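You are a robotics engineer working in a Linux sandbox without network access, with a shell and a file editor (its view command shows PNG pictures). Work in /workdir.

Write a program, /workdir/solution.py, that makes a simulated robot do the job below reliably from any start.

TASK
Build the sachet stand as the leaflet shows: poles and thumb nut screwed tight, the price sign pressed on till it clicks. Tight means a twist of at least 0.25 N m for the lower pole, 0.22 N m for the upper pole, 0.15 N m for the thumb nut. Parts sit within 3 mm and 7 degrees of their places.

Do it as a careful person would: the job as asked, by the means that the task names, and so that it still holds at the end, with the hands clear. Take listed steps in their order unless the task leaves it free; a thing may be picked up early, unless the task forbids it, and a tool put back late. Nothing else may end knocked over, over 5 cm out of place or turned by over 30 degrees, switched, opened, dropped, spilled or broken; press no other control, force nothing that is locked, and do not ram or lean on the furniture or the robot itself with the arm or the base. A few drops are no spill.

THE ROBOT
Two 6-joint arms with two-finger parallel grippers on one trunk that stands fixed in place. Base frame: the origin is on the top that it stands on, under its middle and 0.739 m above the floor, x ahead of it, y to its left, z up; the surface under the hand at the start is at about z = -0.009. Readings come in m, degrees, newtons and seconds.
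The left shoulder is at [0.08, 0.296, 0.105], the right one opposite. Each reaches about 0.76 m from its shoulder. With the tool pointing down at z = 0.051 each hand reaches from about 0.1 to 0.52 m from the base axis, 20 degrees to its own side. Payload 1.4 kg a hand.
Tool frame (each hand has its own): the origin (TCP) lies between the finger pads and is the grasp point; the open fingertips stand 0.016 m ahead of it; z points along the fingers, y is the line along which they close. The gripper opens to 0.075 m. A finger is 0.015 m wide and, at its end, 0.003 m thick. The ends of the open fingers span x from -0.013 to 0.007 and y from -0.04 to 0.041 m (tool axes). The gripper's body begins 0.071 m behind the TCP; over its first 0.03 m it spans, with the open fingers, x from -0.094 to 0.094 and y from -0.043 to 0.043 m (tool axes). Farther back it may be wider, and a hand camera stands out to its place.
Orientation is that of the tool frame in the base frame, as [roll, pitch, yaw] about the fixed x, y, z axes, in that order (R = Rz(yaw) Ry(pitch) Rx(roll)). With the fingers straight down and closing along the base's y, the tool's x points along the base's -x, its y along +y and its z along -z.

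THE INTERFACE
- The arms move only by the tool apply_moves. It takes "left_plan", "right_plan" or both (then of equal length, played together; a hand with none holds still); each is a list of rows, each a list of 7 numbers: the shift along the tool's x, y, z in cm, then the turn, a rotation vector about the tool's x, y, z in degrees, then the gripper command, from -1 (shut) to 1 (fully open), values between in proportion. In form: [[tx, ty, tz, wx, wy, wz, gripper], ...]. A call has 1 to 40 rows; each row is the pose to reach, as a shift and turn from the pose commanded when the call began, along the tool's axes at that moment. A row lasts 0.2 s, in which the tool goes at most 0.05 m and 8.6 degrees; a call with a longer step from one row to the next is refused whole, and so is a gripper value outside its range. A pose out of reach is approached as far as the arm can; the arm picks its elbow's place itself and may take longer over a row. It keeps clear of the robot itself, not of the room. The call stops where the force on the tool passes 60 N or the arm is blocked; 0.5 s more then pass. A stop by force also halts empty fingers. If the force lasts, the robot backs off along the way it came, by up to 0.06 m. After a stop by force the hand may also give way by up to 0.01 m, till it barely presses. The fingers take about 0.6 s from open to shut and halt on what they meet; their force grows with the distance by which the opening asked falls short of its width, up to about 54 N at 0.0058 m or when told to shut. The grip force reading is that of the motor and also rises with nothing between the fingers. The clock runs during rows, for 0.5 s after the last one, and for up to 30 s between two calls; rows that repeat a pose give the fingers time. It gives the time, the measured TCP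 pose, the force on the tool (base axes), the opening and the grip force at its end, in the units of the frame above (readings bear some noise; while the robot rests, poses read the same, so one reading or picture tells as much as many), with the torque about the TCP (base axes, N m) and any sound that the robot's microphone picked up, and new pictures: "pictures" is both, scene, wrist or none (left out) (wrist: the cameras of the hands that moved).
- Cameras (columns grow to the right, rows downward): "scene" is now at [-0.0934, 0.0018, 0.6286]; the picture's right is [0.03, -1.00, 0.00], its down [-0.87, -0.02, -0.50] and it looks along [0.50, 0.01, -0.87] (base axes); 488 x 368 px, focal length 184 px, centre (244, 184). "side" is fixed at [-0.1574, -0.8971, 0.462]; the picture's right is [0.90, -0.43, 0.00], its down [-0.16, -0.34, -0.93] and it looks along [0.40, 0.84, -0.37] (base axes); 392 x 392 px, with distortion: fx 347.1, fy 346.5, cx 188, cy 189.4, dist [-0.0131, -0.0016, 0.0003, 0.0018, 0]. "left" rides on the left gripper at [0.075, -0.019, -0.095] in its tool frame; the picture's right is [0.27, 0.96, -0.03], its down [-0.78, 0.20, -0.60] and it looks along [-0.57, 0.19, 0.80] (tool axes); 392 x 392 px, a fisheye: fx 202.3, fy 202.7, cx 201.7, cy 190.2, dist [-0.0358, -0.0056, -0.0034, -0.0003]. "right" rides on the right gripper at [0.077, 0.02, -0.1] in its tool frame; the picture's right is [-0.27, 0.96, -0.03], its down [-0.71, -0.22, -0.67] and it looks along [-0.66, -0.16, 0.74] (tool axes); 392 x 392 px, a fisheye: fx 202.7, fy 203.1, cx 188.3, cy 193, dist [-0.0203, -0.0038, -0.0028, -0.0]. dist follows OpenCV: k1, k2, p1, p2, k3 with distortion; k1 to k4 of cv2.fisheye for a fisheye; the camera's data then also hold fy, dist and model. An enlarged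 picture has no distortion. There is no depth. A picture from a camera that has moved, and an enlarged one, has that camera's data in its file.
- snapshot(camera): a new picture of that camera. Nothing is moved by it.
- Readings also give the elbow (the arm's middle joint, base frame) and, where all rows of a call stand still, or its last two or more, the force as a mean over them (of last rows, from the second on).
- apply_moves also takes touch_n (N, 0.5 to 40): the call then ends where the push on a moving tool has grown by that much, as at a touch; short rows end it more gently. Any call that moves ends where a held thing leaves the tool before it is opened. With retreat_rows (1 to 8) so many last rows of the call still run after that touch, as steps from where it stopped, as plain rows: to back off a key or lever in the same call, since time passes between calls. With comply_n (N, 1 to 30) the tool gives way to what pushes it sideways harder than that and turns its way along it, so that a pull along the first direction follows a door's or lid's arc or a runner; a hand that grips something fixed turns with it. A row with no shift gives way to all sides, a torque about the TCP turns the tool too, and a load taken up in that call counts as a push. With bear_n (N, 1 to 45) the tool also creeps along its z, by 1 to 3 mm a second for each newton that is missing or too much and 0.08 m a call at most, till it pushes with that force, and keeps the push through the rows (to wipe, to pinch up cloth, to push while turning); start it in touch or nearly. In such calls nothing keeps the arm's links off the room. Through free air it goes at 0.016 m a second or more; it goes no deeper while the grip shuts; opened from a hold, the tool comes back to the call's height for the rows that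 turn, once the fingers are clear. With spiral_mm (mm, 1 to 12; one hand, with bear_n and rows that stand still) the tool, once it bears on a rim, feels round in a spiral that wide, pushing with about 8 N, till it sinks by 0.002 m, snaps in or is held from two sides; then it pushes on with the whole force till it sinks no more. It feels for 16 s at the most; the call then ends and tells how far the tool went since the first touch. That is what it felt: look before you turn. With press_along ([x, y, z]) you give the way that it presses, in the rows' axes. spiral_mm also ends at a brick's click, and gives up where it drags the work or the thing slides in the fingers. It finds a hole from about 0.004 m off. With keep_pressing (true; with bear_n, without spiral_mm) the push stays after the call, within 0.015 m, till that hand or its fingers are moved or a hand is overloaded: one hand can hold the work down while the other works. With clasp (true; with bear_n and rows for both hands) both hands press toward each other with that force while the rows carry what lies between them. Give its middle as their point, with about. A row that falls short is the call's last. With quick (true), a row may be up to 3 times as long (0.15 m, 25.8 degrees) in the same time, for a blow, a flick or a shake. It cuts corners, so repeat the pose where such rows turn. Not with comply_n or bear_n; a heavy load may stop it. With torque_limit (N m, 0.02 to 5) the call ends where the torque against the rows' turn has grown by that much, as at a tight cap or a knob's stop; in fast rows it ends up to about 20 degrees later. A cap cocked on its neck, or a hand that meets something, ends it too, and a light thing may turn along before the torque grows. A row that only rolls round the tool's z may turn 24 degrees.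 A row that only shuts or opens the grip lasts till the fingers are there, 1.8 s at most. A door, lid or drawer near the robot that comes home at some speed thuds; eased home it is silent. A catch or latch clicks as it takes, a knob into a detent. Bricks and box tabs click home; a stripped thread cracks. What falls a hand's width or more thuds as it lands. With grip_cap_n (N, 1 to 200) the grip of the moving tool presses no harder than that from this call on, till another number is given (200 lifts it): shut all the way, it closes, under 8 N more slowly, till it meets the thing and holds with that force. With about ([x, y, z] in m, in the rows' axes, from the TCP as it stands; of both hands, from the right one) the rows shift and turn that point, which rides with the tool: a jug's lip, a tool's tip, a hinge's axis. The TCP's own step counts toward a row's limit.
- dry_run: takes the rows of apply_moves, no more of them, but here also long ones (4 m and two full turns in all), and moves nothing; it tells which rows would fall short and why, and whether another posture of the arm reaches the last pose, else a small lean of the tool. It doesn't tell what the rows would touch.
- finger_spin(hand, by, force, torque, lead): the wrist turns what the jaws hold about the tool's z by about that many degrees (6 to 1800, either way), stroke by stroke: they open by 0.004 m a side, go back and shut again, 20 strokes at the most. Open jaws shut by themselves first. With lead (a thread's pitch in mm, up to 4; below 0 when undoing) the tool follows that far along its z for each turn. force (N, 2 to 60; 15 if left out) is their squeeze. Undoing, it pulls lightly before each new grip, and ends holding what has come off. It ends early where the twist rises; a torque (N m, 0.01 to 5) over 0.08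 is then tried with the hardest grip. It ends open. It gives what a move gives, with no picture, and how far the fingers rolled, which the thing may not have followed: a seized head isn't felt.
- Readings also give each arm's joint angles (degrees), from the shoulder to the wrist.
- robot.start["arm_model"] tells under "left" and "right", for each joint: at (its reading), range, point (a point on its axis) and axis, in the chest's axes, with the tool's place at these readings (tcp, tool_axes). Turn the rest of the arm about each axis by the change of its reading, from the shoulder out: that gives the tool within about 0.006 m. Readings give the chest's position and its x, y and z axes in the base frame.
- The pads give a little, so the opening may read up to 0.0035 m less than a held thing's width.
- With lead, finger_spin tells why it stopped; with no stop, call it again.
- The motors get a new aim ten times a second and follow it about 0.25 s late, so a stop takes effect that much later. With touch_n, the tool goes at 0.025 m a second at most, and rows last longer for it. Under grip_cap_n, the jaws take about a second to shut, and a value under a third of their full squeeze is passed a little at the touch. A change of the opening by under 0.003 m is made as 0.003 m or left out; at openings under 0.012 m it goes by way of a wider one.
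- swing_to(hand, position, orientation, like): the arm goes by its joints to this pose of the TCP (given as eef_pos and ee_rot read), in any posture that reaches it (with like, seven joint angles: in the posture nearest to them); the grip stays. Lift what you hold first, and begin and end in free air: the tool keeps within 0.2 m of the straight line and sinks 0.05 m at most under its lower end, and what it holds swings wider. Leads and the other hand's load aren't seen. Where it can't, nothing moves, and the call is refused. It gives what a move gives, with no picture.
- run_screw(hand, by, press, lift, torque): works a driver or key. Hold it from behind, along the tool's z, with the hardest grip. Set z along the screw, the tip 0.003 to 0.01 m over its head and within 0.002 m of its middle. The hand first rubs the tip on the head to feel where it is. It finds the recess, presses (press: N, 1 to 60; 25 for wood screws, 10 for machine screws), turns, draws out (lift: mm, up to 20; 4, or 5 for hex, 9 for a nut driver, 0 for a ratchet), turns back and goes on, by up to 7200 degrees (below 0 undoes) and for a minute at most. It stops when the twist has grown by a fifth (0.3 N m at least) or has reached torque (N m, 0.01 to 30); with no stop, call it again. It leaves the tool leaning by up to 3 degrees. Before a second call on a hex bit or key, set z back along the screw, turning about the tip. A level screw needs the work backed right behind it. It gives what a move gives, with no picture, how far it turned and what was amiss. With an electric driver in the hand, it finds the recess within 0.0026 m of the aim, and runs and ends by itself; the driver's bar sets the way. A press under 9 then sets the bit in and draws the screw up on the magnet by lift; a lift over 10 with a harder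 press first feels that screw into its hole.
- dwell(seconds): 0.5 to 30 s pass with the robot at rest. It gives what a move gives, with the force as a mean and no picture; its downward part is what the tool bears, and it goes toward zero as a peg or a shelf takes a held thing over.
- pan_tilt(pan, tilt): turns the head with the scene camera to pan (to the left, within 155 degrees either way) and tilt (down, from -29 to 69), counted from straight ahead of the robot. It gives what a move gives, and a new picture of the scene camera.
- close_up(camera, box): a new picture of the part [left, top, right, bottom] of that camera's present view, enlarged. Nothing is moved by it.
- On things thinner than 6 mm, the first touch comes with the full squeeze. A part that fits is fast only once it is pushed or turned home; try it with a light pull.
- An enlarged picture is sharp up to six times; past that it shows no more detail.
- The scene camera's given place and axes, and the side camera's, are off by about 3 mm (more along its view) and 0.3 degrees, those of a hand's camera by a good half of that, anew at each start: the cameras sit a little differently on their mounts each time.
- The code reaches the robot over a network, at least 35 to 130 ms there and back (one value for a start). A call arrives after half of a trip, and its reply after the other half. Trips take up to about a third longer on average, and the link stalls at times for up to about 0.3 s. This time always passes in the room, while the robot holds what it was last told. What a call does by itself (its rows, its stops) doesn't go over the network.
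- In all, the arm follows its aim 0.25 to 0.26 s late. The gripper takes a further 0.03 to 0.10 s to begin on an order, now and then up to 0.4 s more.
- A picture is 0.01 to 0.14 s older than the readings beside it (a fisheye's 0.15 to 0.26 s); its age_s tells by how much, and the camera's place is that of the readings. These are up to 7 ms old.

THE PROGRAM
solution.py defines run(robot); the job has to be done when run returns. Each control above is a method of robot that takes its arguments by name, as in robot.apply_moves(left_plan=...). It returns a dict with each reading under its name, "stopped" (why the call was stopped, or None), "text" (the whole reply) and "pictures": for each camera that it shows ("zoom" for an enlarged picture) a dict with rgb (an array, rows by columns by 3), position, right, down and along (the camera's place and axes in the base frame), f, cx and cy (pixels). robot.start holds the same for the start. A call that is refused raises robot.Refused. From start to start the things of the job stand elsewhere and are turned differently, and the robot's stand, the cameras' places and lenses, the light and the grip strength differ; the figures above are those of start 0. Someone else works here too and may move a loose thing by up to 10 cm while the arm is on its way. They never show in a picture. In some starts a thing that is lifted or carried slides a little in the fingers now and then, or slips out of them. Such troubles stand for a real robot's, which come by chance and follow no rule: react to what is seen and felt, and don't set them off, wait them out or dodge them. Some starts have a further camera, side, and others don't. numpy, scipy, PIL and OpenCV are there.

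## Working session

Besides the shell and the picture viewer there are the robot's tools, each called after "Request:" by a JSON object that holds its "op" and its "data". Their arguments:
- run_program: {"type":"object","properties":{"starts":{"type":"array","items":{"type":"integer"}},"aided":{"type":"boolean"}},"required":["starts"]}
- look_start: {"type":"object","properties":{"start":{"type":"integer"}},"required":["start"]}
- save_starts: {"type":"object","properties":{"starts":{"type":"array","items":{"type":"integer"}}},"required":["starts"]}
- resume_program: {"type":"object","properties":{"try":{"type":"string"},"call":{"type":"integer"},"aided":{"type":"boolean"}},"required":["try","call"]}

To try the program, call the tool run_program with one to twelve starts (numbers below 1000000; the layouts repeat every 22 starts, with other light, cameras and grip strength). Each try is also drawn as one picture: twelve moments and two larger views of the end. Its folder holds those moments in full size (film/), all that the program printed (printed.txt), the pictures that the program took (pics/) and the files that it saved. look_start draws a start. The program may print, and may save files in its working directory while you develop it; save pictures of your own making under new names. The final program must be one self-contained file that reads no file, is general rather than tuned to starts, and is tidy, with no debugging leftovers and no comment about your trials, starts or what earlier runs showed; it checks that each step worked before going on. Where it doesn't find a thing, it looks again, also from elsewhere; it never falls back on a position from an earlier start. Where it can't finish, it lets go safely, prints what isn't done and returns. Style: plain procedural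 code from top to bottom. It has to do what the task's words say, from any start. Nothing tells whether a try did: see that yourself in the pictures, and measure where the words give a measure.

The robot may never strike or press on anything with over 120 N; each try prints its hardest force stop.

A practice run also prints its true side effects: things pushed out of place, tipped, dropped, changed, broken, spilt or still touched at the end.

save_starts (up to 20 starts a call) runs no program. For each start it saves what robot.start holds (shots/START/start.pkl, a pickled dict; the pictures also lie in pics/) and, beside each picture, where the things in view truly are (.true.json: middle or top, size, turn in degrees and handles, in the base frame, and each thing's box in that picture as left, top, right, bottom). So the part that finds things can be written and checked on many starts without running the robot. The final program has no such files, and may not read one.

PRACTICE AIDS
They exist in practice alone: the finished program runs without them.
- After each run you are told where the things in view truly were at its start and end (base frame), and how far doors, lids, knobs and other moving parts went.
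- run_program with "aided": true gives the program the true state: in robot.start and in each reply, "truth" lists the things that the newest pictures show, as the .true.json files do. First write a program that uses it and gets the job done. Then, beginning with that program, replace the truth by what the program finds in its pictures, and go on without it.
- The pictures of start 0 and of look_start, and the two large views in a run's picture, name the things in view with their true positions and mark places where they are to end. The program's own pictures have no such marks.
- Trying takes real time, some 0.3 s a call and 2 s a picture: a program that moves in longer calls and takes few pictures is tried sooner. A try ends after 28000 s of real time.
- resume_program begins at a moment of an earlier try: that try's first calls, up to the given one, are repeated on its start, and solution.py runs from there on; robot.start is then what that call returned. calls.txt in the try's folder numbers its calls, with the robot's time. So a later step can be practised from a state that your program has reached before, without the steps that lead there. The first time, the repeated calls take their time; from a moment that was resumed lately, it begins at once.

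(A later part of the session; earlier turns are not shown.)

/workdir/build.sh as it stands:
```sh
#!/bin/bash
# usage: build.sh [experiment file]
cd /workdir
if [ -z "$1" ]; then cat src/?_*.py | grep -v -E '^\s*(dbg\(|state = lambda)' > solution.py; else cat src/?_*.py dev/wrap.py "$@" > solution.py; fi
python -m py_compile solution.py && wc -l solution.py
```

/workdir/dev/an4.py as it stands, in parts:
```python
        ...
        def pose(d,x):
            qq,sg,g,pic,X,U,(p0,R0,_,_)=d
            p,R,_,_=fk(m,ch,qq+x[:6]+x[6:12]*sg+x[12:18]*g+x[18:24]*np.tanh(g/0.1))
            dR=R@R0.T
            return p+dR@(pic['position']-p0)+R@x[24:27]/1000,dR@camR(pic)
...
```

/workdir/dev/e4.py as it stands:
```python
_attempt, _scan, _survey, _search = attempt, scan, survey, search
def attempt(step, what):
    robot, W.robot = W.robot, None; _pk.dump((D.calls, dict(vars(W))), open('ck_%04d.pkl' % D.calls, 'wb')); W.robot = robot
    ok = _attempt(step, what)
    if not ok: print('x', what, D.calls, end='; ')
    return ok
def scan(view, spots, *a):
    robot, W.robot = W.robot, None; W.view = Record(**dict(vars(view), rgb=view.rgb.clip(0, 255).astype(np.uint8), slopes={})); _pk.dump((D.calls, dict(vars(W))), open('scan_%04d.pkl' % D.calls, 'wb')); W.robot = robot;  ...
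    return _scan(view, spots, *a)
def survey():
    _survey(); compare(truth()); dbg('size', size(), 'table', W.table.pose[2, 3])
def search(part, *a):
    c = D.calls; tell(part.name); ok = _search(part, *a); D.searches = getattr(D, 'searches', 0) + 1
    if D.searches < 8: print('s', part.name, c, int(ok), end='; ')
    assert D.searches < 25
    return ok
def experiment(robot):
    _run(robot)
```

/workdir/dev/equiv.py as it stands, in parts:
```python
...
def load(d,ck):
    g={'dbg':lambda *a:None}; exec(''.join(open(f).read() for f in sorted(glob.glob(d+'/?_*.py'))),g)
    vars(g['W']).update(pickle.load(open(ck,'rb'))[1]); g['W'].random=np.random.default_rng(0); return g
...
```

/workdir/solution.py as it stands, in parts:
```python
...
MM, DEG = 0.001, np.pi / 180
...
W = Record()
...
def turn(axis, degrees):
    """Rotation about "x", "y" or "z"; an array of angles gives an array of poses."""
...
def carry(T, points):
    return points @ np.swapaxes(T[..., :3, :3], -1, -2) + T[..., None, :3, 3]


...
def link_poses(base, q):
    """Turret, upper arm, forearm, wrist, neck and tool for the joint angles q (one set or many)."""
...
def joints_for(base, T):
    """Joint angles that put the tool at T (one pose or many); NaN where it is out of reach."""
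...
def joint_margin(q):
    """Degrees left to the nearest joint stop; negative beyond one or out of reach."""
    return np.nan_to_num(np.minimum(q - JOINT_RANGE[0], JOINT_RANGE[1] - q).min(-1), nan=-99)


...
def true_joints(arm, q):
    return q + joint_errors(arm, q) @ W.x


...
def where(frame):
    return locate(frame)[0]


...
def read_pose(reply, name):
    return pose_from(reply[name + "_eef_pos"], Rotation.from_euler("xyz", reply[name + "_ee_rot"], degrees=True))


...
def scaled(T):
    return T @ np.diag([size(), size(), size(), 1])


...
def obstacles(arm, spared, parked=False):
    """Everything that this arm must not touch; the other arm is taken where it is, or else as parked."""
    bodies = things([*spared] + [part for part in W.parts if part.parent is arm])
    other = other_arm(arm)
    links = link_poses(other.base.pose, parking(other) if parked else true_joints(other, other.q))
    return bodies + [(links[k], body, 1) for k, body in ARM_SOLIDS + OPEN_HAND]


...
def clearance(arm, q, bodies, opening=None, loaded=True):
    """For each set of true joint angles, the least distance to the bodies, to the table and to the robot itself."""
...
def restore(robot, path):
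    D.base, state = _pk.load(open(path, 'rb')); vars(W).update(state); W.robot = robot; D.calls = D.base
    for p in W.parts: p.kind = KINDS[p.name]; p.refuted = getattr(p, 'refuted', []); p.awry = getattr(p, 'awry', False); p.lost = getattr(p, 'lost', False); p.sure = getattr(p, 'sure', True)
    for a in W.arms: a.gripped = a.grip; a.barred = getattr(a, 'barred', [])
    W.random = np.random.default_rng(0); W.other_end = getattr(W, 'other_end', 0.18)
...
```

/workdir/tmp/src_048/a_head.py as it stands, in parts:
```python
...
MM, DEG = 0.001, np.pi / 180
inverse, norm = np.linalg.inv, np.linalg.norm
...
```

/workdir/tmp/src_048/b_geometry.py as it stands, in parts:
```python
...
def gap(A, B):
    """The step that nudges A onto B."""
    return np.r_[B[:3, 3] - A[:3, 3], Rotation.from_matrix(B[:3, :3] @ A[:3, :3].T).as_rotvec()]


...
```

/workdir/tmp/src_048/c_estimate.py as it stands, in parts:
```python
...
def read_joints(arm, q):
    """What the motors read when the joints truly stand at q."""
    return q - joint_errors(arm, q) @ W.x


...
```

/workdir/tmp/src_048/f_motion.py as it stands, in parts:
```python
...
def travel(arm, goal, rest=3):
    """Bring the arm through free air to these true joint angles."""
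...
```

```bash
cd /workdir && cat > tmp/t239.py <<'E'
import sys, pickle, glob
sys.path.insert(0,'/workdir')
import solution as S
from solution import *
np.set_printoptions(precision=3)
for d,ck,lo,hi in (('048_start239','ck_0890',895,903),('047_start217',None,860,872),('044_start107',None,780,789),('041_start85',None,785,794),('034_start63',None,776,785),('034_start63',None,817,827),('032_start41',None,740,749)):
    cks=sorted(glob.glob('/workdir/runs/%s/ck_*.pkl'%d)); cks=[c for c in cks if int(c[-8:-4])<=lo]
    restore(None,cks[-1])
    part=[p for p in W.parts if p.name=='hook' and p.parent is W.table and where(p)[0,3]<.16 and where(p)[1,3]>.3]
    print(d, [where(p)[:3,3] for p in part], W.table.pose[2,3])
    for e in pickle.load(open('/workdir/runs/'+d+'/events.pkl','rb')):
        if e[0]!='move' or e[4]!='apply_moves' or not lo<=e[1]<=hi: continue
        arm=W.arms['right_plan' in e[5]]
        q=joints_for(arm.nominal, read_pose(e[2], arm.name))
        T=link_poses(arm.base.pose,true_joints(arm,q))[5]
        c=(carry(T,np.array([(-94,43,-71),(-94,-43,-71),(-94,0,-71),(-6,14,16),(-6,-14,16)])*MM)[:,2]-W.table.pose[2,3])/MM
        qa=joints_for(arm.nominal,e[3][arm.name])
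        print(e[1],q.round(1),(qa-q).round(1),T[:3,3],T[:3,2].round(2),T[2,1].round(2),c.round(0),e[2]['left_contact_force'],e[2]['left_ft_torque'],e[2]['left_grip_width'])
E
python3 tmp/t239.py; R=runs/048_start239;  ls $R/pics | grep -E '^(8[0-9][0-9]|9[0-2][0-9]).*(left|scene).png'
```

```text
048_start239 [array([ 0.141,  0.375, -0.005])] -0.0054858481252233054
896 [ 13.7  21.9 123.5  79.8   0.2   7.7] [  11.8  -29.8  -32.9    1.    -3.7 -106.2] [0.172 0.321 0.056] [-0.72 -0.19 -0.67] 0.12 [44. 34. 39. 48. 44.] [-0.1, 0.4, 2.1] [-0.04, 0.05, 0.02] 0.0251
898 [ 13.5  21.5 131.8  72.1   0.5   7.7] [-0.4  1.4 -8.3  7.   0.2  0.4] [0.146 0.315 0.032] [-0.73 -0.18 -0.66] 0.12 [21. 10. 15. 24. 21.] [2.7, 0.9, 2.3] [0.02, -0.26, 0.0] 0.0251
899 [ 13.4  21.2 132.1  71.8   0.5   7.9] [-0.6 -0.2  0.3 -1.1  0.6  0.4] [0.146 0.314 0.032] [-0.72 -0.18 -0.67] 0.12 [21. 10. 16. 24. 20.] [2.2, 1.6, 1.1] [0.02, -0.28, 0.04] 0.0251
900 [ 13.3  21.2 132.5  71.1   0.7   8. ] [-0.7 -0.3  0.  -0.6  0.5  0.4] [0.145 0.314 0.029] [-0.72 -0.17 -0.67] 0.13 [19.  8. 14. 22. 18.] [1.0, 0.3, 0.2] [-0.06, 0.02, 0.01] 0.0
901 [ 13.3  20.8 132.4  71.8   1.6   8.5] [-0.6  0.1  0.1 -1.4 -0.5 -0.1] [0.143 0.316 0.032] [-0.73 -0.16 -0.67] 0.14 [23. 10. 16. 25. 21.] [2.0, 1.8, 4.1] [0.06, -0.51, 0.23] 0.0248
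902 [ 13.2  21.9 122.4  80.5   1.6   8.6] [ -0.5  -1.   10.1 -10.1  -0.4  -0.2] [0.175 0.324 0.058] [-0.73 -0.16 -0.67] 0.15 [48. 36. 42. 50. 46.] [-2.0, 0.3, -0.2] [0.0, -0.03, 0.02] 0.0251
047_start217 [array([ 0.133,  0.373, -0.006])] -0.006189126334046297
864 [ 12.9  23.2 122.2  80.6   0.6   8.8] [ 20.1 -35.9 -26.6   0.1   3.5 -95.5] [0.164 0.315 0.056] [-0.74 -0.18 -0.65] 0.13 [43. 32. 38. 49. 45.] [0.2, 0.5, 0.3] [0.01, -0.03, -0.03] 0.025
866 [ 12.9  23.  130.5  73.4   0.9   8.8] [-0.4  1.1 -7.6  6.3 -0.8  0.4] [0.138 0.309 0.034] [-0.75 -0.18 -0.64] 0.14 [21.  9. 15. 27. 24.] [4.9, 1.7, 7.9] [0.14, -0.93, 0.1] 0.025
867 [ 12.8  22.9 131.1  72.7   0.6   8.7] [-0.5  0.9  0.8 -1.7  0.6  0.5] [0.136 0.308 0.032] [-0.75 -0.18 -0.64] 0.13 [19.  7. 13. 25. 22.] [3.1, 0.7, 5.7] [0.08, -0.59, -0.11] 0.0
868 [ 22.9  29.6 119.   76.8   7.9   2.2] [-10.7  -5.8  12.9  -5.8  -6.7   7. ] [0.167 0.363 0.031] [-0.73 -0.18 -0.65] 0.13 [19.  8. 13. 24. 20.] [-0.7, -2.1, 0.8] [0.04, -0.09, 0.02] 0.0
869 [ 23.1  29.6 118.7  77.6   8.7   2.3] [-0.2  1.2 -0.5 -0.  -0.  -0.2] [0.166 0.365 0.034] [-0.74 -0.18 -0.65] 0.14 [21.  9. 15. 27. 23.] [-0.9, 0.5, 1.4] [0.02, -0.06, -0.01] 0.025
870 [ 21.6  31.  108.   85.6   7.4   3.3] [ 1.3 -0.2 10.3 -8.1  1.3 -1.1] [0.201 0.371 0.057] [-0.73 -0.17 -0.66] 0.14 [47. 35. 41. 50. 46.] [-3.0, 0.5, 0.1] [0.04, -0.08, -0.04] 0.025
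872 [-15.3  -0.8  59.8  76.    0.6  -1.9] [36.6 32.6 47.5 11.4  6.4  5.4] [0.371 0.218 0.334] [ 0.63 -0.17 -0.75] 0.0 [456. 455. 456. 332. 332.] [0.0, 0.6, -2.6] [0.04, 0.02, 0.02] 0.025
044_start107 [array([ 0.13 ,  0.37 , -0.004])] -0.004387225810061833
782 [ 14.3  20.9 123.8  79.1  -0.2   7.3] [  3.1 -16.  -32.5   1.9  -5.3  55.6] [0.162 0.316 0.057] [-0.71 -0.2  -0.68] 0.11 [46. 37. 41. 48. 45.] [-0.1, 0.6, 0.5] [-0.03, 0.04, 0.06] 0.025
784 [ 14.1  20.2 133.   70.9  -0.    7.2] [-0.1  1.4 -8.7  7.4  0.6 -0.5] [0.133 0.309 0.032] [-0.71 -0.19 -0.68] 0.11 [21. 12. 16. 23. 20.] [0.7, 1.0, 0.3] [-0.04, 0.02, 0.0] 0.025
785 [ 14.   20.3 133.   70.7   0.2   7.1] [-0.1 -0.9  0.2 -0.8  0.7 -0.5] [0.133 0.309 0.032] [-0.71 -0.19 -0.68] 0.11 [21. 11. 16. 22. 19.] [1.1, 0.3, -0.4] [-0.05, 0.01, 0.03] 0.0083
786 [ 17.6  29.9 117.   76.8   2.6   4.9] [ -3.7 -10.5  16.3  -6.9  -1.7   1.8] [0.187 0.341 0.032] [-0.71 -0.19 -0.68] 0.11 [21. 12. 16. 22. 19.] [-2.6, -0.6, 0.3] [0.02, 0.01, 0.06] 0.0082
787 [ 17.8  29.9 116.8  76.8   2.7   4.9] [ 0.5  0.9 -0.6  0.8  0.7 -0.5] [0.188 0.341 0.032] [-0.7  -0.19 -0.68] 0.11 [21. 12. 17. 22. 19.] [-2.2, -1.4, 0.7] [0.0, -0.03, 0.01] 0.0252
788 [ 17.2  30.9 106.7  85.3   2.3   5.1] [ 1.1 -0.   9.4 -7.6  1.1 -0.7] [0.217 0.348 0.059] [-0.7  -0.19 -0.69] 0.11 [49. 40. 45. 49. 46.] [-2.5, 0.1, 0.3] [0.03, -0.05, -0.02] 0.0252
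041_start85 [array([ 0.141,  0.371, -0.006])] -0.006305184968755202
787 [  9.3  21.2 122.9  80.1   1.    6.5] [  7.5 -37.8 -18.2  -0.7  -4.1  29. ] [0.174 0.312 0.057] [-0.73 -0.12 -0.68] 0.11 [47. 38. 43. 50. 46.] [0.2, 1.8, 2.1] [-0.03, -0.02, 0.04] 0.0252
789 [  9.4  21.3 132.1  71.7   1.5   6.3] [-0.5  1.  -8.9  9.4  0.1 -0.2] [0.144 0.309 0.031] [-0.74 -0.12 -0.66] 0.11 [19. 10. 15. 24. 20.] [0.3, 0.7, 2.3] [0.02, -0.04, 0.03] 0.0252
790 [  9.4  21.3 132.4  71.5   1.5   6.1] [-0.6  0.8  0.1 -0.9  0.6 -0.1] [0.143 0.309 0.03 ] [-0.74 -0.12 -0.66] 0.11 [19.  9. 14. 23. 20.] [0.7, 0.5, 0.5] [-0.02, 0.0, 0.04] 0.0064
791 [ 13.8  30.3 116.4  77.5   4.6   3.5] [-4.9 -8.2 16.  -6.9 -2.5  2.5] [0.199 0.34  0.031] [-0.73 -0.12 -0.67] 0.11 [21. 11. 16. 23. 20.] [-1.7, -1.3, 0.6] [0.0, -0.05, 0.06] 0.0064
792 [ 14.   30.4 116.3  77.6   4.7   3.4] [ 0.2  0.9 -0.8  0.6  0.7 -0.3] [0.199 0.34  0.031] [-0.73 -0.12 -0.67] 0.11 [21. 11. 16. 23. 20.] [-1.4, -0.2, 0.6] [0.02, -0.01, 0.01] 0.0252
793 [ 13.2  31.7 105.7  85.5   4.    3.7] [ 1.  -0.5  9.8 -7.4  1.3 -0.5] [0.232 0.345 0.055] [-0.72 -0.12 -0.69] 0.11 [47. 38. 42. 47. 44.] [-1.3, 0.1, -0.1] [0.03, -0.07, -0.02] 0.0252
034_start63 [array([ 0.137,  0.379, -0.007])] -0.006640013477525558
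778 [ 10.3  27.  121.   81.6   0.7   5.7] [-23.4 -44.9 -18.8  -1.7  -0.9  51.1] [0.172 0.318 0.053] [-0.78 -0.15 -0.61] 0.11 [33. 24. 28. 46. 43.] [0.0, -1.2, 0.2] [-0.01, -0.04, -0.02] 0.0251
780 [ 11.   25.  128.5  74.6   0.7   5. ] [-0.   2.9 -7.1  7.7  0.1  0.2] [0.15  0.315 0.035] [-0.76 -0.15 -0.63] 0.09 [17.  9. 13. 28. 25.] [5.0, 1.1, 9.0] [0.04, -1.0, 0.16] 0.0251
781 [ 11.1  24.8 129.1  73.9   0.1   4.5] [ 0.4  0.7  1.4 -1.8  1.1  0.4] [0.149 0.314 0.033] [-0.76 -0.17 -0.63] 0.08 [15.  8. 12. 26. 23.] [3.6, -0.6, 6.9] [0.06, -0.86, -0.16] 0.0
782 [ 20.3  32.4 118.3  80.5   7.3  -1.6] [-8.8 -6.9 12.2 -8.4 -6.   6.4] [0.17  0.362 0.039] [-0.8  -0.18 -0.58] 0.07 [14.  8. 11. 33. 31.] [-1.0, -2.9, 3.6] [-0.12, -0.28, -0.12] 0.0
783 [ 21.   32.4 117.8  81.    8.9  -1.3] [ 0.   1.3 -0.4 -2.4  0.1  0.3] [0.17  0.368 0.041] [-0.8  -0.16 -0.58] 0.09 [16.  8. 12. 35. 32.] [-0.9, -1.1, 5.3] [-0.03, -0.46, -0.1] 0.0251
784 [ 19.6  34.2 107.4  85.4   7.6  -0.4] [ 1.4 -0.4 10.  -6.8  1.4 -0.5] [0.21  0.375 0.048] [-0.76 -0.15 -0.64] 0.09 [32. 24. 28. 42. 39.] [-2.5, -0.2, 0.5] [0.04, -0.09, -0.06] 0.0251
034_start63 [array([ 0.137,  0.379, -0.007])] -0.006640013477525558
818 [-11.5 -24.7  84.4  77.7   1.6  -3.4] [ 84.1  43.6 -11.2 -27.6   2.6 -37.5] [ 0.271 -0.331  0.312] [ 0.65 -0.13 -0.75] 0.01 [434. 434. 434. 310. 310.] [-0.8, 1.9, 1.3] [-0.02, 0.0, -0.02] 0.0251
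820 [ 16.   -8.1 133.3  75.4   1.6  17.6] [ -5.5  -6.2 -36.8   5.1   9.3  76. ] [0.152 0.316 0.069] [-0.39 -0.1  -0.92] 0.15 [112.  99. 105.  61.  57.] [-0.4, -1.9, 1.5] [-0.01, 0.04, 0.01] 0.0251
822 [ 16.7  -8.4 143.1  65.9   1.6  16.4] [ 0.1  0.6 -8.8  8.7 -0.4  0.3] [0.133 0.312 0.031] [-0.39 -0.11 -0.92] 0.14 [73. 61. 67. 23. 19.] [1.2, -1.1, 1.3] [0.03, 0.02, -0.01] 0.0251
823 [ 16.6  -8.2 143.1  65.7   1.5  16.4] [ 0.6  0.6  0.4 -0.8 -0.5 -0.6] [0.133 0.312 0.03 ] [-0.39 -0.11 -0.92] 0.14 [72. 61. 67. 22. 18.] [0.4, -1.1, 1.3] [0.0, -0.06, 0.0] 0.0093
824 [ 11.9   5.  129.7  64.3  -0.1  20.2] [  5.2 -12.7  13.8   0.7   1.1  -4.4] [0.201 0.314 0.03 ] [-0.37 -0.1  -0.93] 0.13 [74. 63. 69. 21. 18.] [-1.8, 1.2, 0.1] [0.0, 0.03, -0.02] 0.0089
825 [ 11.9   5.  129.7  64.3  -0.2  20.3] [-0.4  0.6 -0.7 -0.2 -0.5  0.4] [0.201 0.313 0.03 ] [-0.37 -0.1  -0.93] 0.13 [74. 63. 69. 22. 18.] [-1.2, 0.4, -0.7] [0.01, 0.03, -0.01] 0.0249
826 [ 12.3   4.2 120.6  73.7  -0.2  20.1] [-0.7  1.3  8.4 -9.6 -0.5  0.6] [0.218 0.318 0.068] [-0.36 -0.1  -0.93] 0.12 [113. 102. 108.  60.  56.] [0.0, 0.8, -1.6] [0.05, -0.01, 0.02] 0.0249
032_start41 [array([ 0.137,  0.374, -0.005])] -0.0050426706536709845
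742 [ 49.9  26.1 116.   78.7  -5.1 -24.1] [-83.6 -29.   -6.5   2.3  45.5 -21.3] [0.157 0.407 0.041] [-0.37 -0.6  -0.71] -0.33 [24. 53. 39. 27. 36.] [-0.1, 0.6, 0.6] [0.04, 0.01, -0.04] 0.025
744 [ 49.2  23.2 124.   71.2  -5.4 -23.2] [ 1.   3.5 -7.2  7.7 -0.4 -0.5] [0.146 0.389 0.022] [-0.35 -0.58 -0.74] -0.32 [10. 38. 24.  7. 16.] [2.0, 5.2, 9.1] [0.85, -0.67, 0.1] 0.025
745 [ 48.8  23.4 125.6  70.8  -6.  -23.2] [-0.6  0.9  0.2 -0.7 -0.8  0.3] [0.142 0.381 0.021] [-0.36 -0.59 -0.72] -0.33 [ 6. 34. 20.  6. 15.] [-0.4, 0.7, 0.7] [0.01, 0.02, -0.01] 0.0
746 [ 35.8  21.5 128.9  68.6 -14.3 -12.9] [12.4  2.8 -3.1  1.6  7.5 -9.9] [0.169 0.332 0.022] [-0.37 -0.59 -0.71] -0.32 [ 5. 33. 19.  7. 16.] [-0.3, 4.8, 5.8] [0.56, -0.47, 0.25] 0.0
747 [ 34.7  20.7 128.7  69.4 -17.4 -13.6] [-0.2  1.1  0.8 -2.3  0.9  0.7] [0.176 0.325 0.027] [-0.34 -0.62 -0.7 ] -0.36 [ 9. 40. 24. 12. 22.] [1.3, 0.6, 6.8] [0.5, -0.49, -0.09] 0.0248
748 [ 37.9  20.8 119.3  78.2 -15.4 -15.8] [ -3.4   1.   10.1 -11.1  -1.1   2.9] [0.191 0.353 0.054] [-0.33 -0.61 -0.72] -0.36 [38. 70. 54. 39. 49.] [0.2, -2.7, -0.5] [0.03, -0.04, 0.03] 0.025
```

```bash
cd /workdir && cat > tmp/t239b.py <<'E'
import sys, pickle, glob
sys.path.insert(0,'/workdir')
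import solution as S
from solution import *
np.set_printoptions(precision=2)
for ck in ('048_start239/ck_0890','048_start239/ck_0969'):
  restore(None,'/workdir/runs/%s.pkl'%ck)
  part=[p for p in W.parts if p.name=='hook' and p.parent is W.table][0]
  pose=scaled(where(part)); arm=W.arms[0]
  for opening in (0.02,):
    azimuth, tilt, roll, along = W.random.uniform([0, 115, 0, 0], [360, 180, 360, 60], (200000, 4)).T
    tools = turn("z", azimuth) @ turn("y", tilt) @ turn("z", roll)
    aims=carry(pose,np.outer(along,[MM,0,0])+[0,0,.009]); aims[:,2]=W.table.pose[2,3]+3*MM
    askew=np.abs(tools[:, :3, 1] @ pose[:3, 0]); slope=np.abs(tools[:,2,1])
    tips = carry(tools, np.array([(x * MM, side * (opening / 2 + 3 * MM), 0.016) for x in (-6, 7) for side in (-1, 1)]))
    tools[:, :3, 3] = aims - np.c_[0.012 * tools[:, :2, 2], tips[..., 2].min(1)]
    heel=carry(tools,np.array([(-94,43,-71),(-94,-43,-71)])*MM)[...,2].min(1)-W.table.pose[2,3]
    q=joints_for(arm.base.pose,tools); m=joint_margin(q-W.x[arm.offset])
    k=np.flatnonzero((m>3)&(heel>.015)&(askew<.75)&(slope<.6))
    room,floor,own=clearance(arm,q[k],obstacles(arm,[part],True),opening,False)
    print(ck,len(k))
    for sl in (.1,.2,.3,.4,.5,.6):
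      for sk in (.2,.35,.5,.7):
        ok=(slope[k]<sl)&(askew[k]<sk)&(floor>0)&(room>0)
        if ok.any():
            j=np.flatnonzero(ok)[own[ok].argmax()]; i=k[j]
            print(sl,sk,'own %.0f room %.0f'%(own[j]/MM,room[j]/MM),q[i].round(0),tools[i,:3,2],'along %.0f heel %.0f'%(along[i],heel[i]/MM))
  for q in ([16.7,-8.4,143.1,65.9,1.6,16.4],[14.,20.3,133.,70.7,0.2,7.1]):
    print(np.array(clearance(arm,true_joints(arm,np.array(q)),obstacles(arm,[part],True),.025,False)).ravel()/MM)
E
python3 tmp/t239b.py
```

```text
048_start239/ck_0890 58237
0.1 0.2 own -12 room 27 [ 14. -50. 158.  67.  29.  73.] [-0.03  0.48 -0.88] along 4 heel 126
0.1 0.35 own -10 room 28 [-26. -16. 157.  63.  19. -49.] [-0.19  0.46 -0.87] along 3 heel 33
0.1 0.5 own -6 room 29 [ 46.   2. 138.  64.   3.  10.] [-0.29 -0.25 -0.92] along 0 heel 48
0.1 0.7 own -1 room 30 [ 46.  13. 132.  68.  -1.  -4.] [-0.36 -0.4  -0.84] along 0 heel 28
0.2 0.2 own -9 room 28 [ 29. -35. 152.  61.  19.  48.] [-0.13  0.3  -0.95] along 2 heel 106
0.2 0.35 own -7 room 28 [ 61.  17. 131.  69.  -7.   0.] [-0.17 -0.59 -0.79] along 0 heel 16
0.2 0.5 own -4 room 26 [ 27. -27. 151.  62.  10.  29.] [-0.15  0.12 -0.98] along 26 heel 84
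0.2 0.7 own 2 room 30 [ 35.   6. 136.  66.   7.  10.] [-0.44 -0.16 -0.88] along 6 heel 37
0.3 0.2 own -7 room 28 [ 22. -30. 151.  63.  22.  54.] [-0.2   0.32 -0.93] along 6 heel 101
0.3 0.35 own -5 room 28 [ 17. -32. 152.  63.  25.  50.] [-0.15  0.38 -0.91] along 4 heel 103
0.3 0.5 own -1 room 28 [ 22. -23. 149.  62.  16.  33.] [-0.22  0.21 -0.95] along 15 heel 81
0.3 0.7 own 4 room 26 [ 10. -15. 147.  65.  10.  30.] [-0.29  0.12 -0.95] along 50 heel 64
0.4 0.2 own -5 room 28 [ 17. -22. 149.  65.  27.  62.] [-0.29  0.39 -0.87] along 1 heel 99
0.4 0.35 own -2 room 28 [ 11. -31. 152.  63.  27.  50.] [-0.15  0.43 -0.89] along 6 heel 101
0.4 0.5 own 2 room 29 [ 20. -17. 147.  62.  20.  34.] [-0.29  0.26 -0.92] along 5 heel 75
0.4 0.7 own 7 room 27 [  5. -13. 147.  65.  16.  35.] [-0.32  0.24 -0.91] along 40 heel 61
0.5 0.2 own -2 room 29 [ 10. -17. 148.  66.  30.  61.] [-0.32  0.44 -0.84] along 2 heel 90
0.5 0.35 own -0 room 28 [  1. -21. 150.  66.  31.  59.] [-0.23  0.52 -0.82] along 7 heel 90
0.5 0.5 own 4 room 29 [ 12. -13. 147.  63.  25.  40.] [-0.33  0.36 -0.87] along 4 heel 70
0.5 0.7 own 13 room 30 [ 53.  13. 133.  71. -13. -32.] [-0.17 -0.6  -0.78] along 14 heel 20
0.6 0.2 own -1 room 29 [ 11.  -4. 143.  69.  30.  64.] [-0.48  0.41 -0.77] along 0 heel 73
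0.6 0.35 own 2 room 30 [ 13.  -3. 142.  67.  27.  52.] [-0.48  0.36 -0.8 ] along 3 heel 60
0.6 0.5 own 6 room 30 [  5. -10. 147.  64.  30.  47.] [-0.34  0.47 -0.81] along 2 heel 67
0.6 0.7 own 16 room 31 [ 60.  10. 134.  70. -17. -42.] [-0.   -0.62 -0.78] along 8 heel 32
[20.43 20.16 -0.27]
[26.9   1.73  6.72]
048_start239/ck_0969 56335
0.1 0.2 own -16 room 2 [ 73.   7. 138.  65.  -3.   7.] [-0.08 -0.5  -0.86] along 0 heel 34
0.1 0.35 own -15 room 2 [ 72.  12. 136.  67.  -5.   2.] [-0.09 -0.58 -0.81] along 6 heel 20
0.1 0.5 own -15 room 2 [ 72.  12. 136.  67.  -5.   2.] [-0.09 -0.58 -0.81] along 6 heel 20
0.1 0.7 own -13 room 3 [ 52.  16. 134.  68.   3.  -4.] [-0.4  -0.46 -0.79] along 1 heel 18
0.2 0.2 own -16 room 2 [ 73.   7. 138.  65.  -3.   7.] [-0.08 -0.5  -0.86] along 0 heel 34
0.2 0.35 own -13 room 2 [ 70.  14. 135.  68.  -5.  -3.] [-0.12 -0.59 -0.8 ] along 4 heel 16
0.2 0.5 own -11 room 2 [ 66.   8. 137.  67.  -5. -10.] [-0.12 -0.52 -0.85] along 1 heel 27
0.2 0.7 own -11 room 2 [ 66.   8. 137.  67.  -5. -10.] [-0.12 -0.52 -0.85] along 1 heel 27
0.3 0.2 own -16 room 2 [ 73.   7. 138.  65.  -3.   7.] [-0.08 -0.5  -0.86] along 0 heel 34
0.3 0.35 own -13 room 2 [ 70.  14. 135.  68.  -5.  -3.] [-0.12 -0.59 -0.8 ] along 4 heel 16
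0.3 0.5 own -9 room 0 [ 74.  11. 136.  68. -10. -15.] [ 0.01 -0.59 -0.81] along 3 heel 19
0.3 0.7 own -8 room 3 [ 59.  13. 134.  69.  -4. -20.] [-0.24 -0.55 -0.8 ] along 2 heel 17
0.4 0.2 own -16 room 2 [ 73.   7. 138.  65.  -3.   7.] [-0.08 -0.5  -0.86] along 0 heel 34
0.4 0.35 own -13 room 2 [ 70.  14. 135.  68.  -5.  -3.] [-0.12 -0.59 -0.8 ] along 4 heel 16
0.4 0.5 own -6 room 2 [ 70.  14. 134.  70.  -9. -22.] [-0.04 -0.62 -0.78] along 1 heel 15
0.4 0.7 own -3 room 1 [ 72.  -6. 142.  65. -13. -34.] [ 0.11 -0.42 -0.9 ] along 2 heel 53
0.5 0.2 own -16 room 2 [ 73.   7. 138.  65.  -3.   7.] [-0.08 -0.5  -0.86] along 0 heel 34
0.5 0.35 own -13 room 2 [ 70.  14. 135.  68.  -5.  -3.] [-0.12 -0.59 -0.8 ] along 4 heel 16
0.5 0.5 own -4 room 1 [ 74.   9. 137.  69. -13. -28.] [ 0.07 -0.61 -0.79] along 9 heel 21
0.5 0.7 own 1 room 2 [ 71.  -2. 141.  68. -15. -44.] [ 0.11 -0.5  -0.86] along 6 heel 49
0.6 0.2 own -16 room 2 [ 73.   7. 138.  65.  -3.   7.] [-0.08 -0.5  -0.86] along 0 heel 34
0.6 0.35 own -13 room 2 [ 70.  14. 135.  68.  -5.  -3.] [-0.12 -0.59 -0.8 ] along 4 heel 16
0.6 0.5 own -4 room 1 [ 74.   9. 137.  69. -13. -28.] [ 0.07 -0.61 -0.79] along 9 heel 21
0.6 0.7 own 4 room 5 [ 67.   8. 137.  71. -14. -47.] [-0.   -0.62 -0.78] along 8 heel 32
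[20.34 20.07 -0.  ]
[26.74  1.5   6.95]
```

```bash
cd /workdir && cat > dev/e8.py <<'E'
def experiment(robot):
    restore(robot, '/workdir/runs/048_start239/ck_0890.pkl')
    part=[p for p in W.parts if p.name=='hook' and p.parent is W.table][0]
    arm=W.arms[0]
    travel(arm, np.array([20.,0,110,75,0,0]))
    pose=scaled(where(part)); out=[]
    for fam in ('nub','bar'):
        opening=0.022
        azimuth, tilt, roll, along = W.random.uniform([0, 115, 0, 6], [360, 180, 360, 60], (60000, 4)).T
        tools = turn("z", azimuth) @ turn("y", tilt) @ turn("z", roll)
        if fam=='nub': along[:]=66.75
        aims=carry(pose,np.outer(along,[MM,0,0])+[0,0,.019 if fam=='nub' else .003])
        askew=np.abs(tools[:, :3, 1] @ pose[:3, 0]); slope=np.abs(tools[:,2,1])
        tips = carry(tools, np.array([(x * MM, side * (opening / 2 + 3 * MM), 0.016) for x in (-6, 7) for side in (-1, 1)]))
        tools[:, :3, 3] = aims - np.c_[0.010 * tools[:, :2, 2], tips[..., 2].min(1)]
        heel=carry(tools,np.array([(-94,43,-71),(-94,-43,-71)])*MM)[...,2].min(1)-W.table.pose[2,3]
        q=joints_for(arm.base.pose,tools); m=joint_margin(q-W.x[arm.offset])
        k=np.flatnonzero((m>3)&(heel>.015)&((askew<.6)&(slope<.5) if fam=='bar' else slope<.25))
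        room,floor,own=clearance(arm,q[k],obstacles(arm,[part],True),opening,False)
        ok=np.flatnonzero((floor>0)&(room>0)&(own>-.010))[:110]
        for j in ok:
            i=k[j]; level=-1
            for mg in (0,.5,1):
                folded = read_joints(arm, q[i]) + mg*np.array([-arm.side, -1, 2, 2, 0, 0])
                steps = [gap(np.eye(4), inverse(arm.aim) @ T) for T in link_poses(arm.nominal, np.linspace(arm.q, folded, 7))[5]]
                rows = [[*(step[:3] * 100).tolist(), *(step[3:] / DEG).tolist(), arm.grip] for step in steps[1:]]
                a=W.robot.dry_run(left_plan=rows)['text']
                if 'last pose' in a: break
                level=mg
            out.append((fam,level,own[j]/MM,q[i],tools[i],along[i],heel[i]/MM,askew[i],slope[i]))
    _pk.dump(out,open('dry.pkl','wb'))
E
./build.sh dev/e4.py dev/e8.py
```

```text
2479 solution.py
```

Request:
{"op": "resume_program", "data": {"try": "048_start239", "call": 890}}

```text
start 239: the program ran to its end; ended at 1728 s after 414 calls; force stops 0; side effects: none; picture: runs/049_start239/film.png
truly, at the start (base frame, m): stand foot middle [0.36, 0.056, 0.012], turned -115.0 degrees; collar middle [0.087, -0.09, -0.002], turned 2.0 degrees; slotted hub middle [0.136, 0.066, 0.002], turned 100.0 degrees; hook arm middle [0.173, 0.187, 0.004], turned 15.0 degrees; hook arm middle [0.384, 0.461, 0.004], turned 111.0 degrees; hook arm middle [0.238, 0.269, 0.004], turned -14.0 degrees; hook arm middle [0.333, -0.197, 0.004], turned 100.0 degrees; hook arm middle [0.49, 0.262, 0.004], turned 92.0 degrees; hub cover middle [0.214, -0.21, -0.005], turned -16.0 degrees; lower pole middle [0.45, 0.297, 0.003], turned 99.0 degrees; upper pole middle [0.396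, -0.094, 0.053], turned -63.0 degrees; thumb nut middle [0.447, 0.136, -0.003], turned -111.0 degrees; price sign middle [0.402, 0.288, 0.007], turned 102.0 degrees; rosette middle [0.361, -0.294, -0.001], turned -99.0 degrees; rosette middle [0.423, -0.253, -0.001], turned -91.0 degrees; plug-in bulb middle [0.286, -0.279, 0.0], turned -70.0 degrees
truly, at the end (base frame, m): stand foot middle [0.357, 0.06, 0.012], turned -154.0 degrees; collar middle [0.357, 0.061, 0.016], turned -83.0 degrees; slotted hub middle [0.357, 0.059, 0.178], turned 158.0 degrees; hook arm middle [0.364, 0.008, 0.183], turned -82.0 degrees; hook arm middle [0.404, 0.04, 0.183], turned -22.0 degrees; hook arm middle [0.309, 0.079, 0.183], turned 158.0 degrees; hook arm middle [0.316, 0.028, 0.183], turned -142.0 degrees; hook arm middle [0.398, 0.091, 0.183], turned 38.0 degrees; hub cover middle [0.214, -0.21, -0.005], turned -16.0 degrees; lower pole middle [0.357, 0.06, 0.064], turned -95.0 degrees; upper pole middle [0.357, 0.06, 0.157], turned 129.0 degrees; thumb nut middle [0.447, 0.136, -0.003], turned -111.0 degrees; price sign middle [0.402, 0.288, 0.007], turned 102.0 degrees; plug-in bulb middle [0.288, -0.341, 0.0], turned -148.0 degrees; plug-in bulb middle [0.24, -0.298, 0.0], turned -78.0 degrees; rosette middle [0.291, -0.396, -0.001], turned -97.0 degrees
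calls 1304 real s 2192
```

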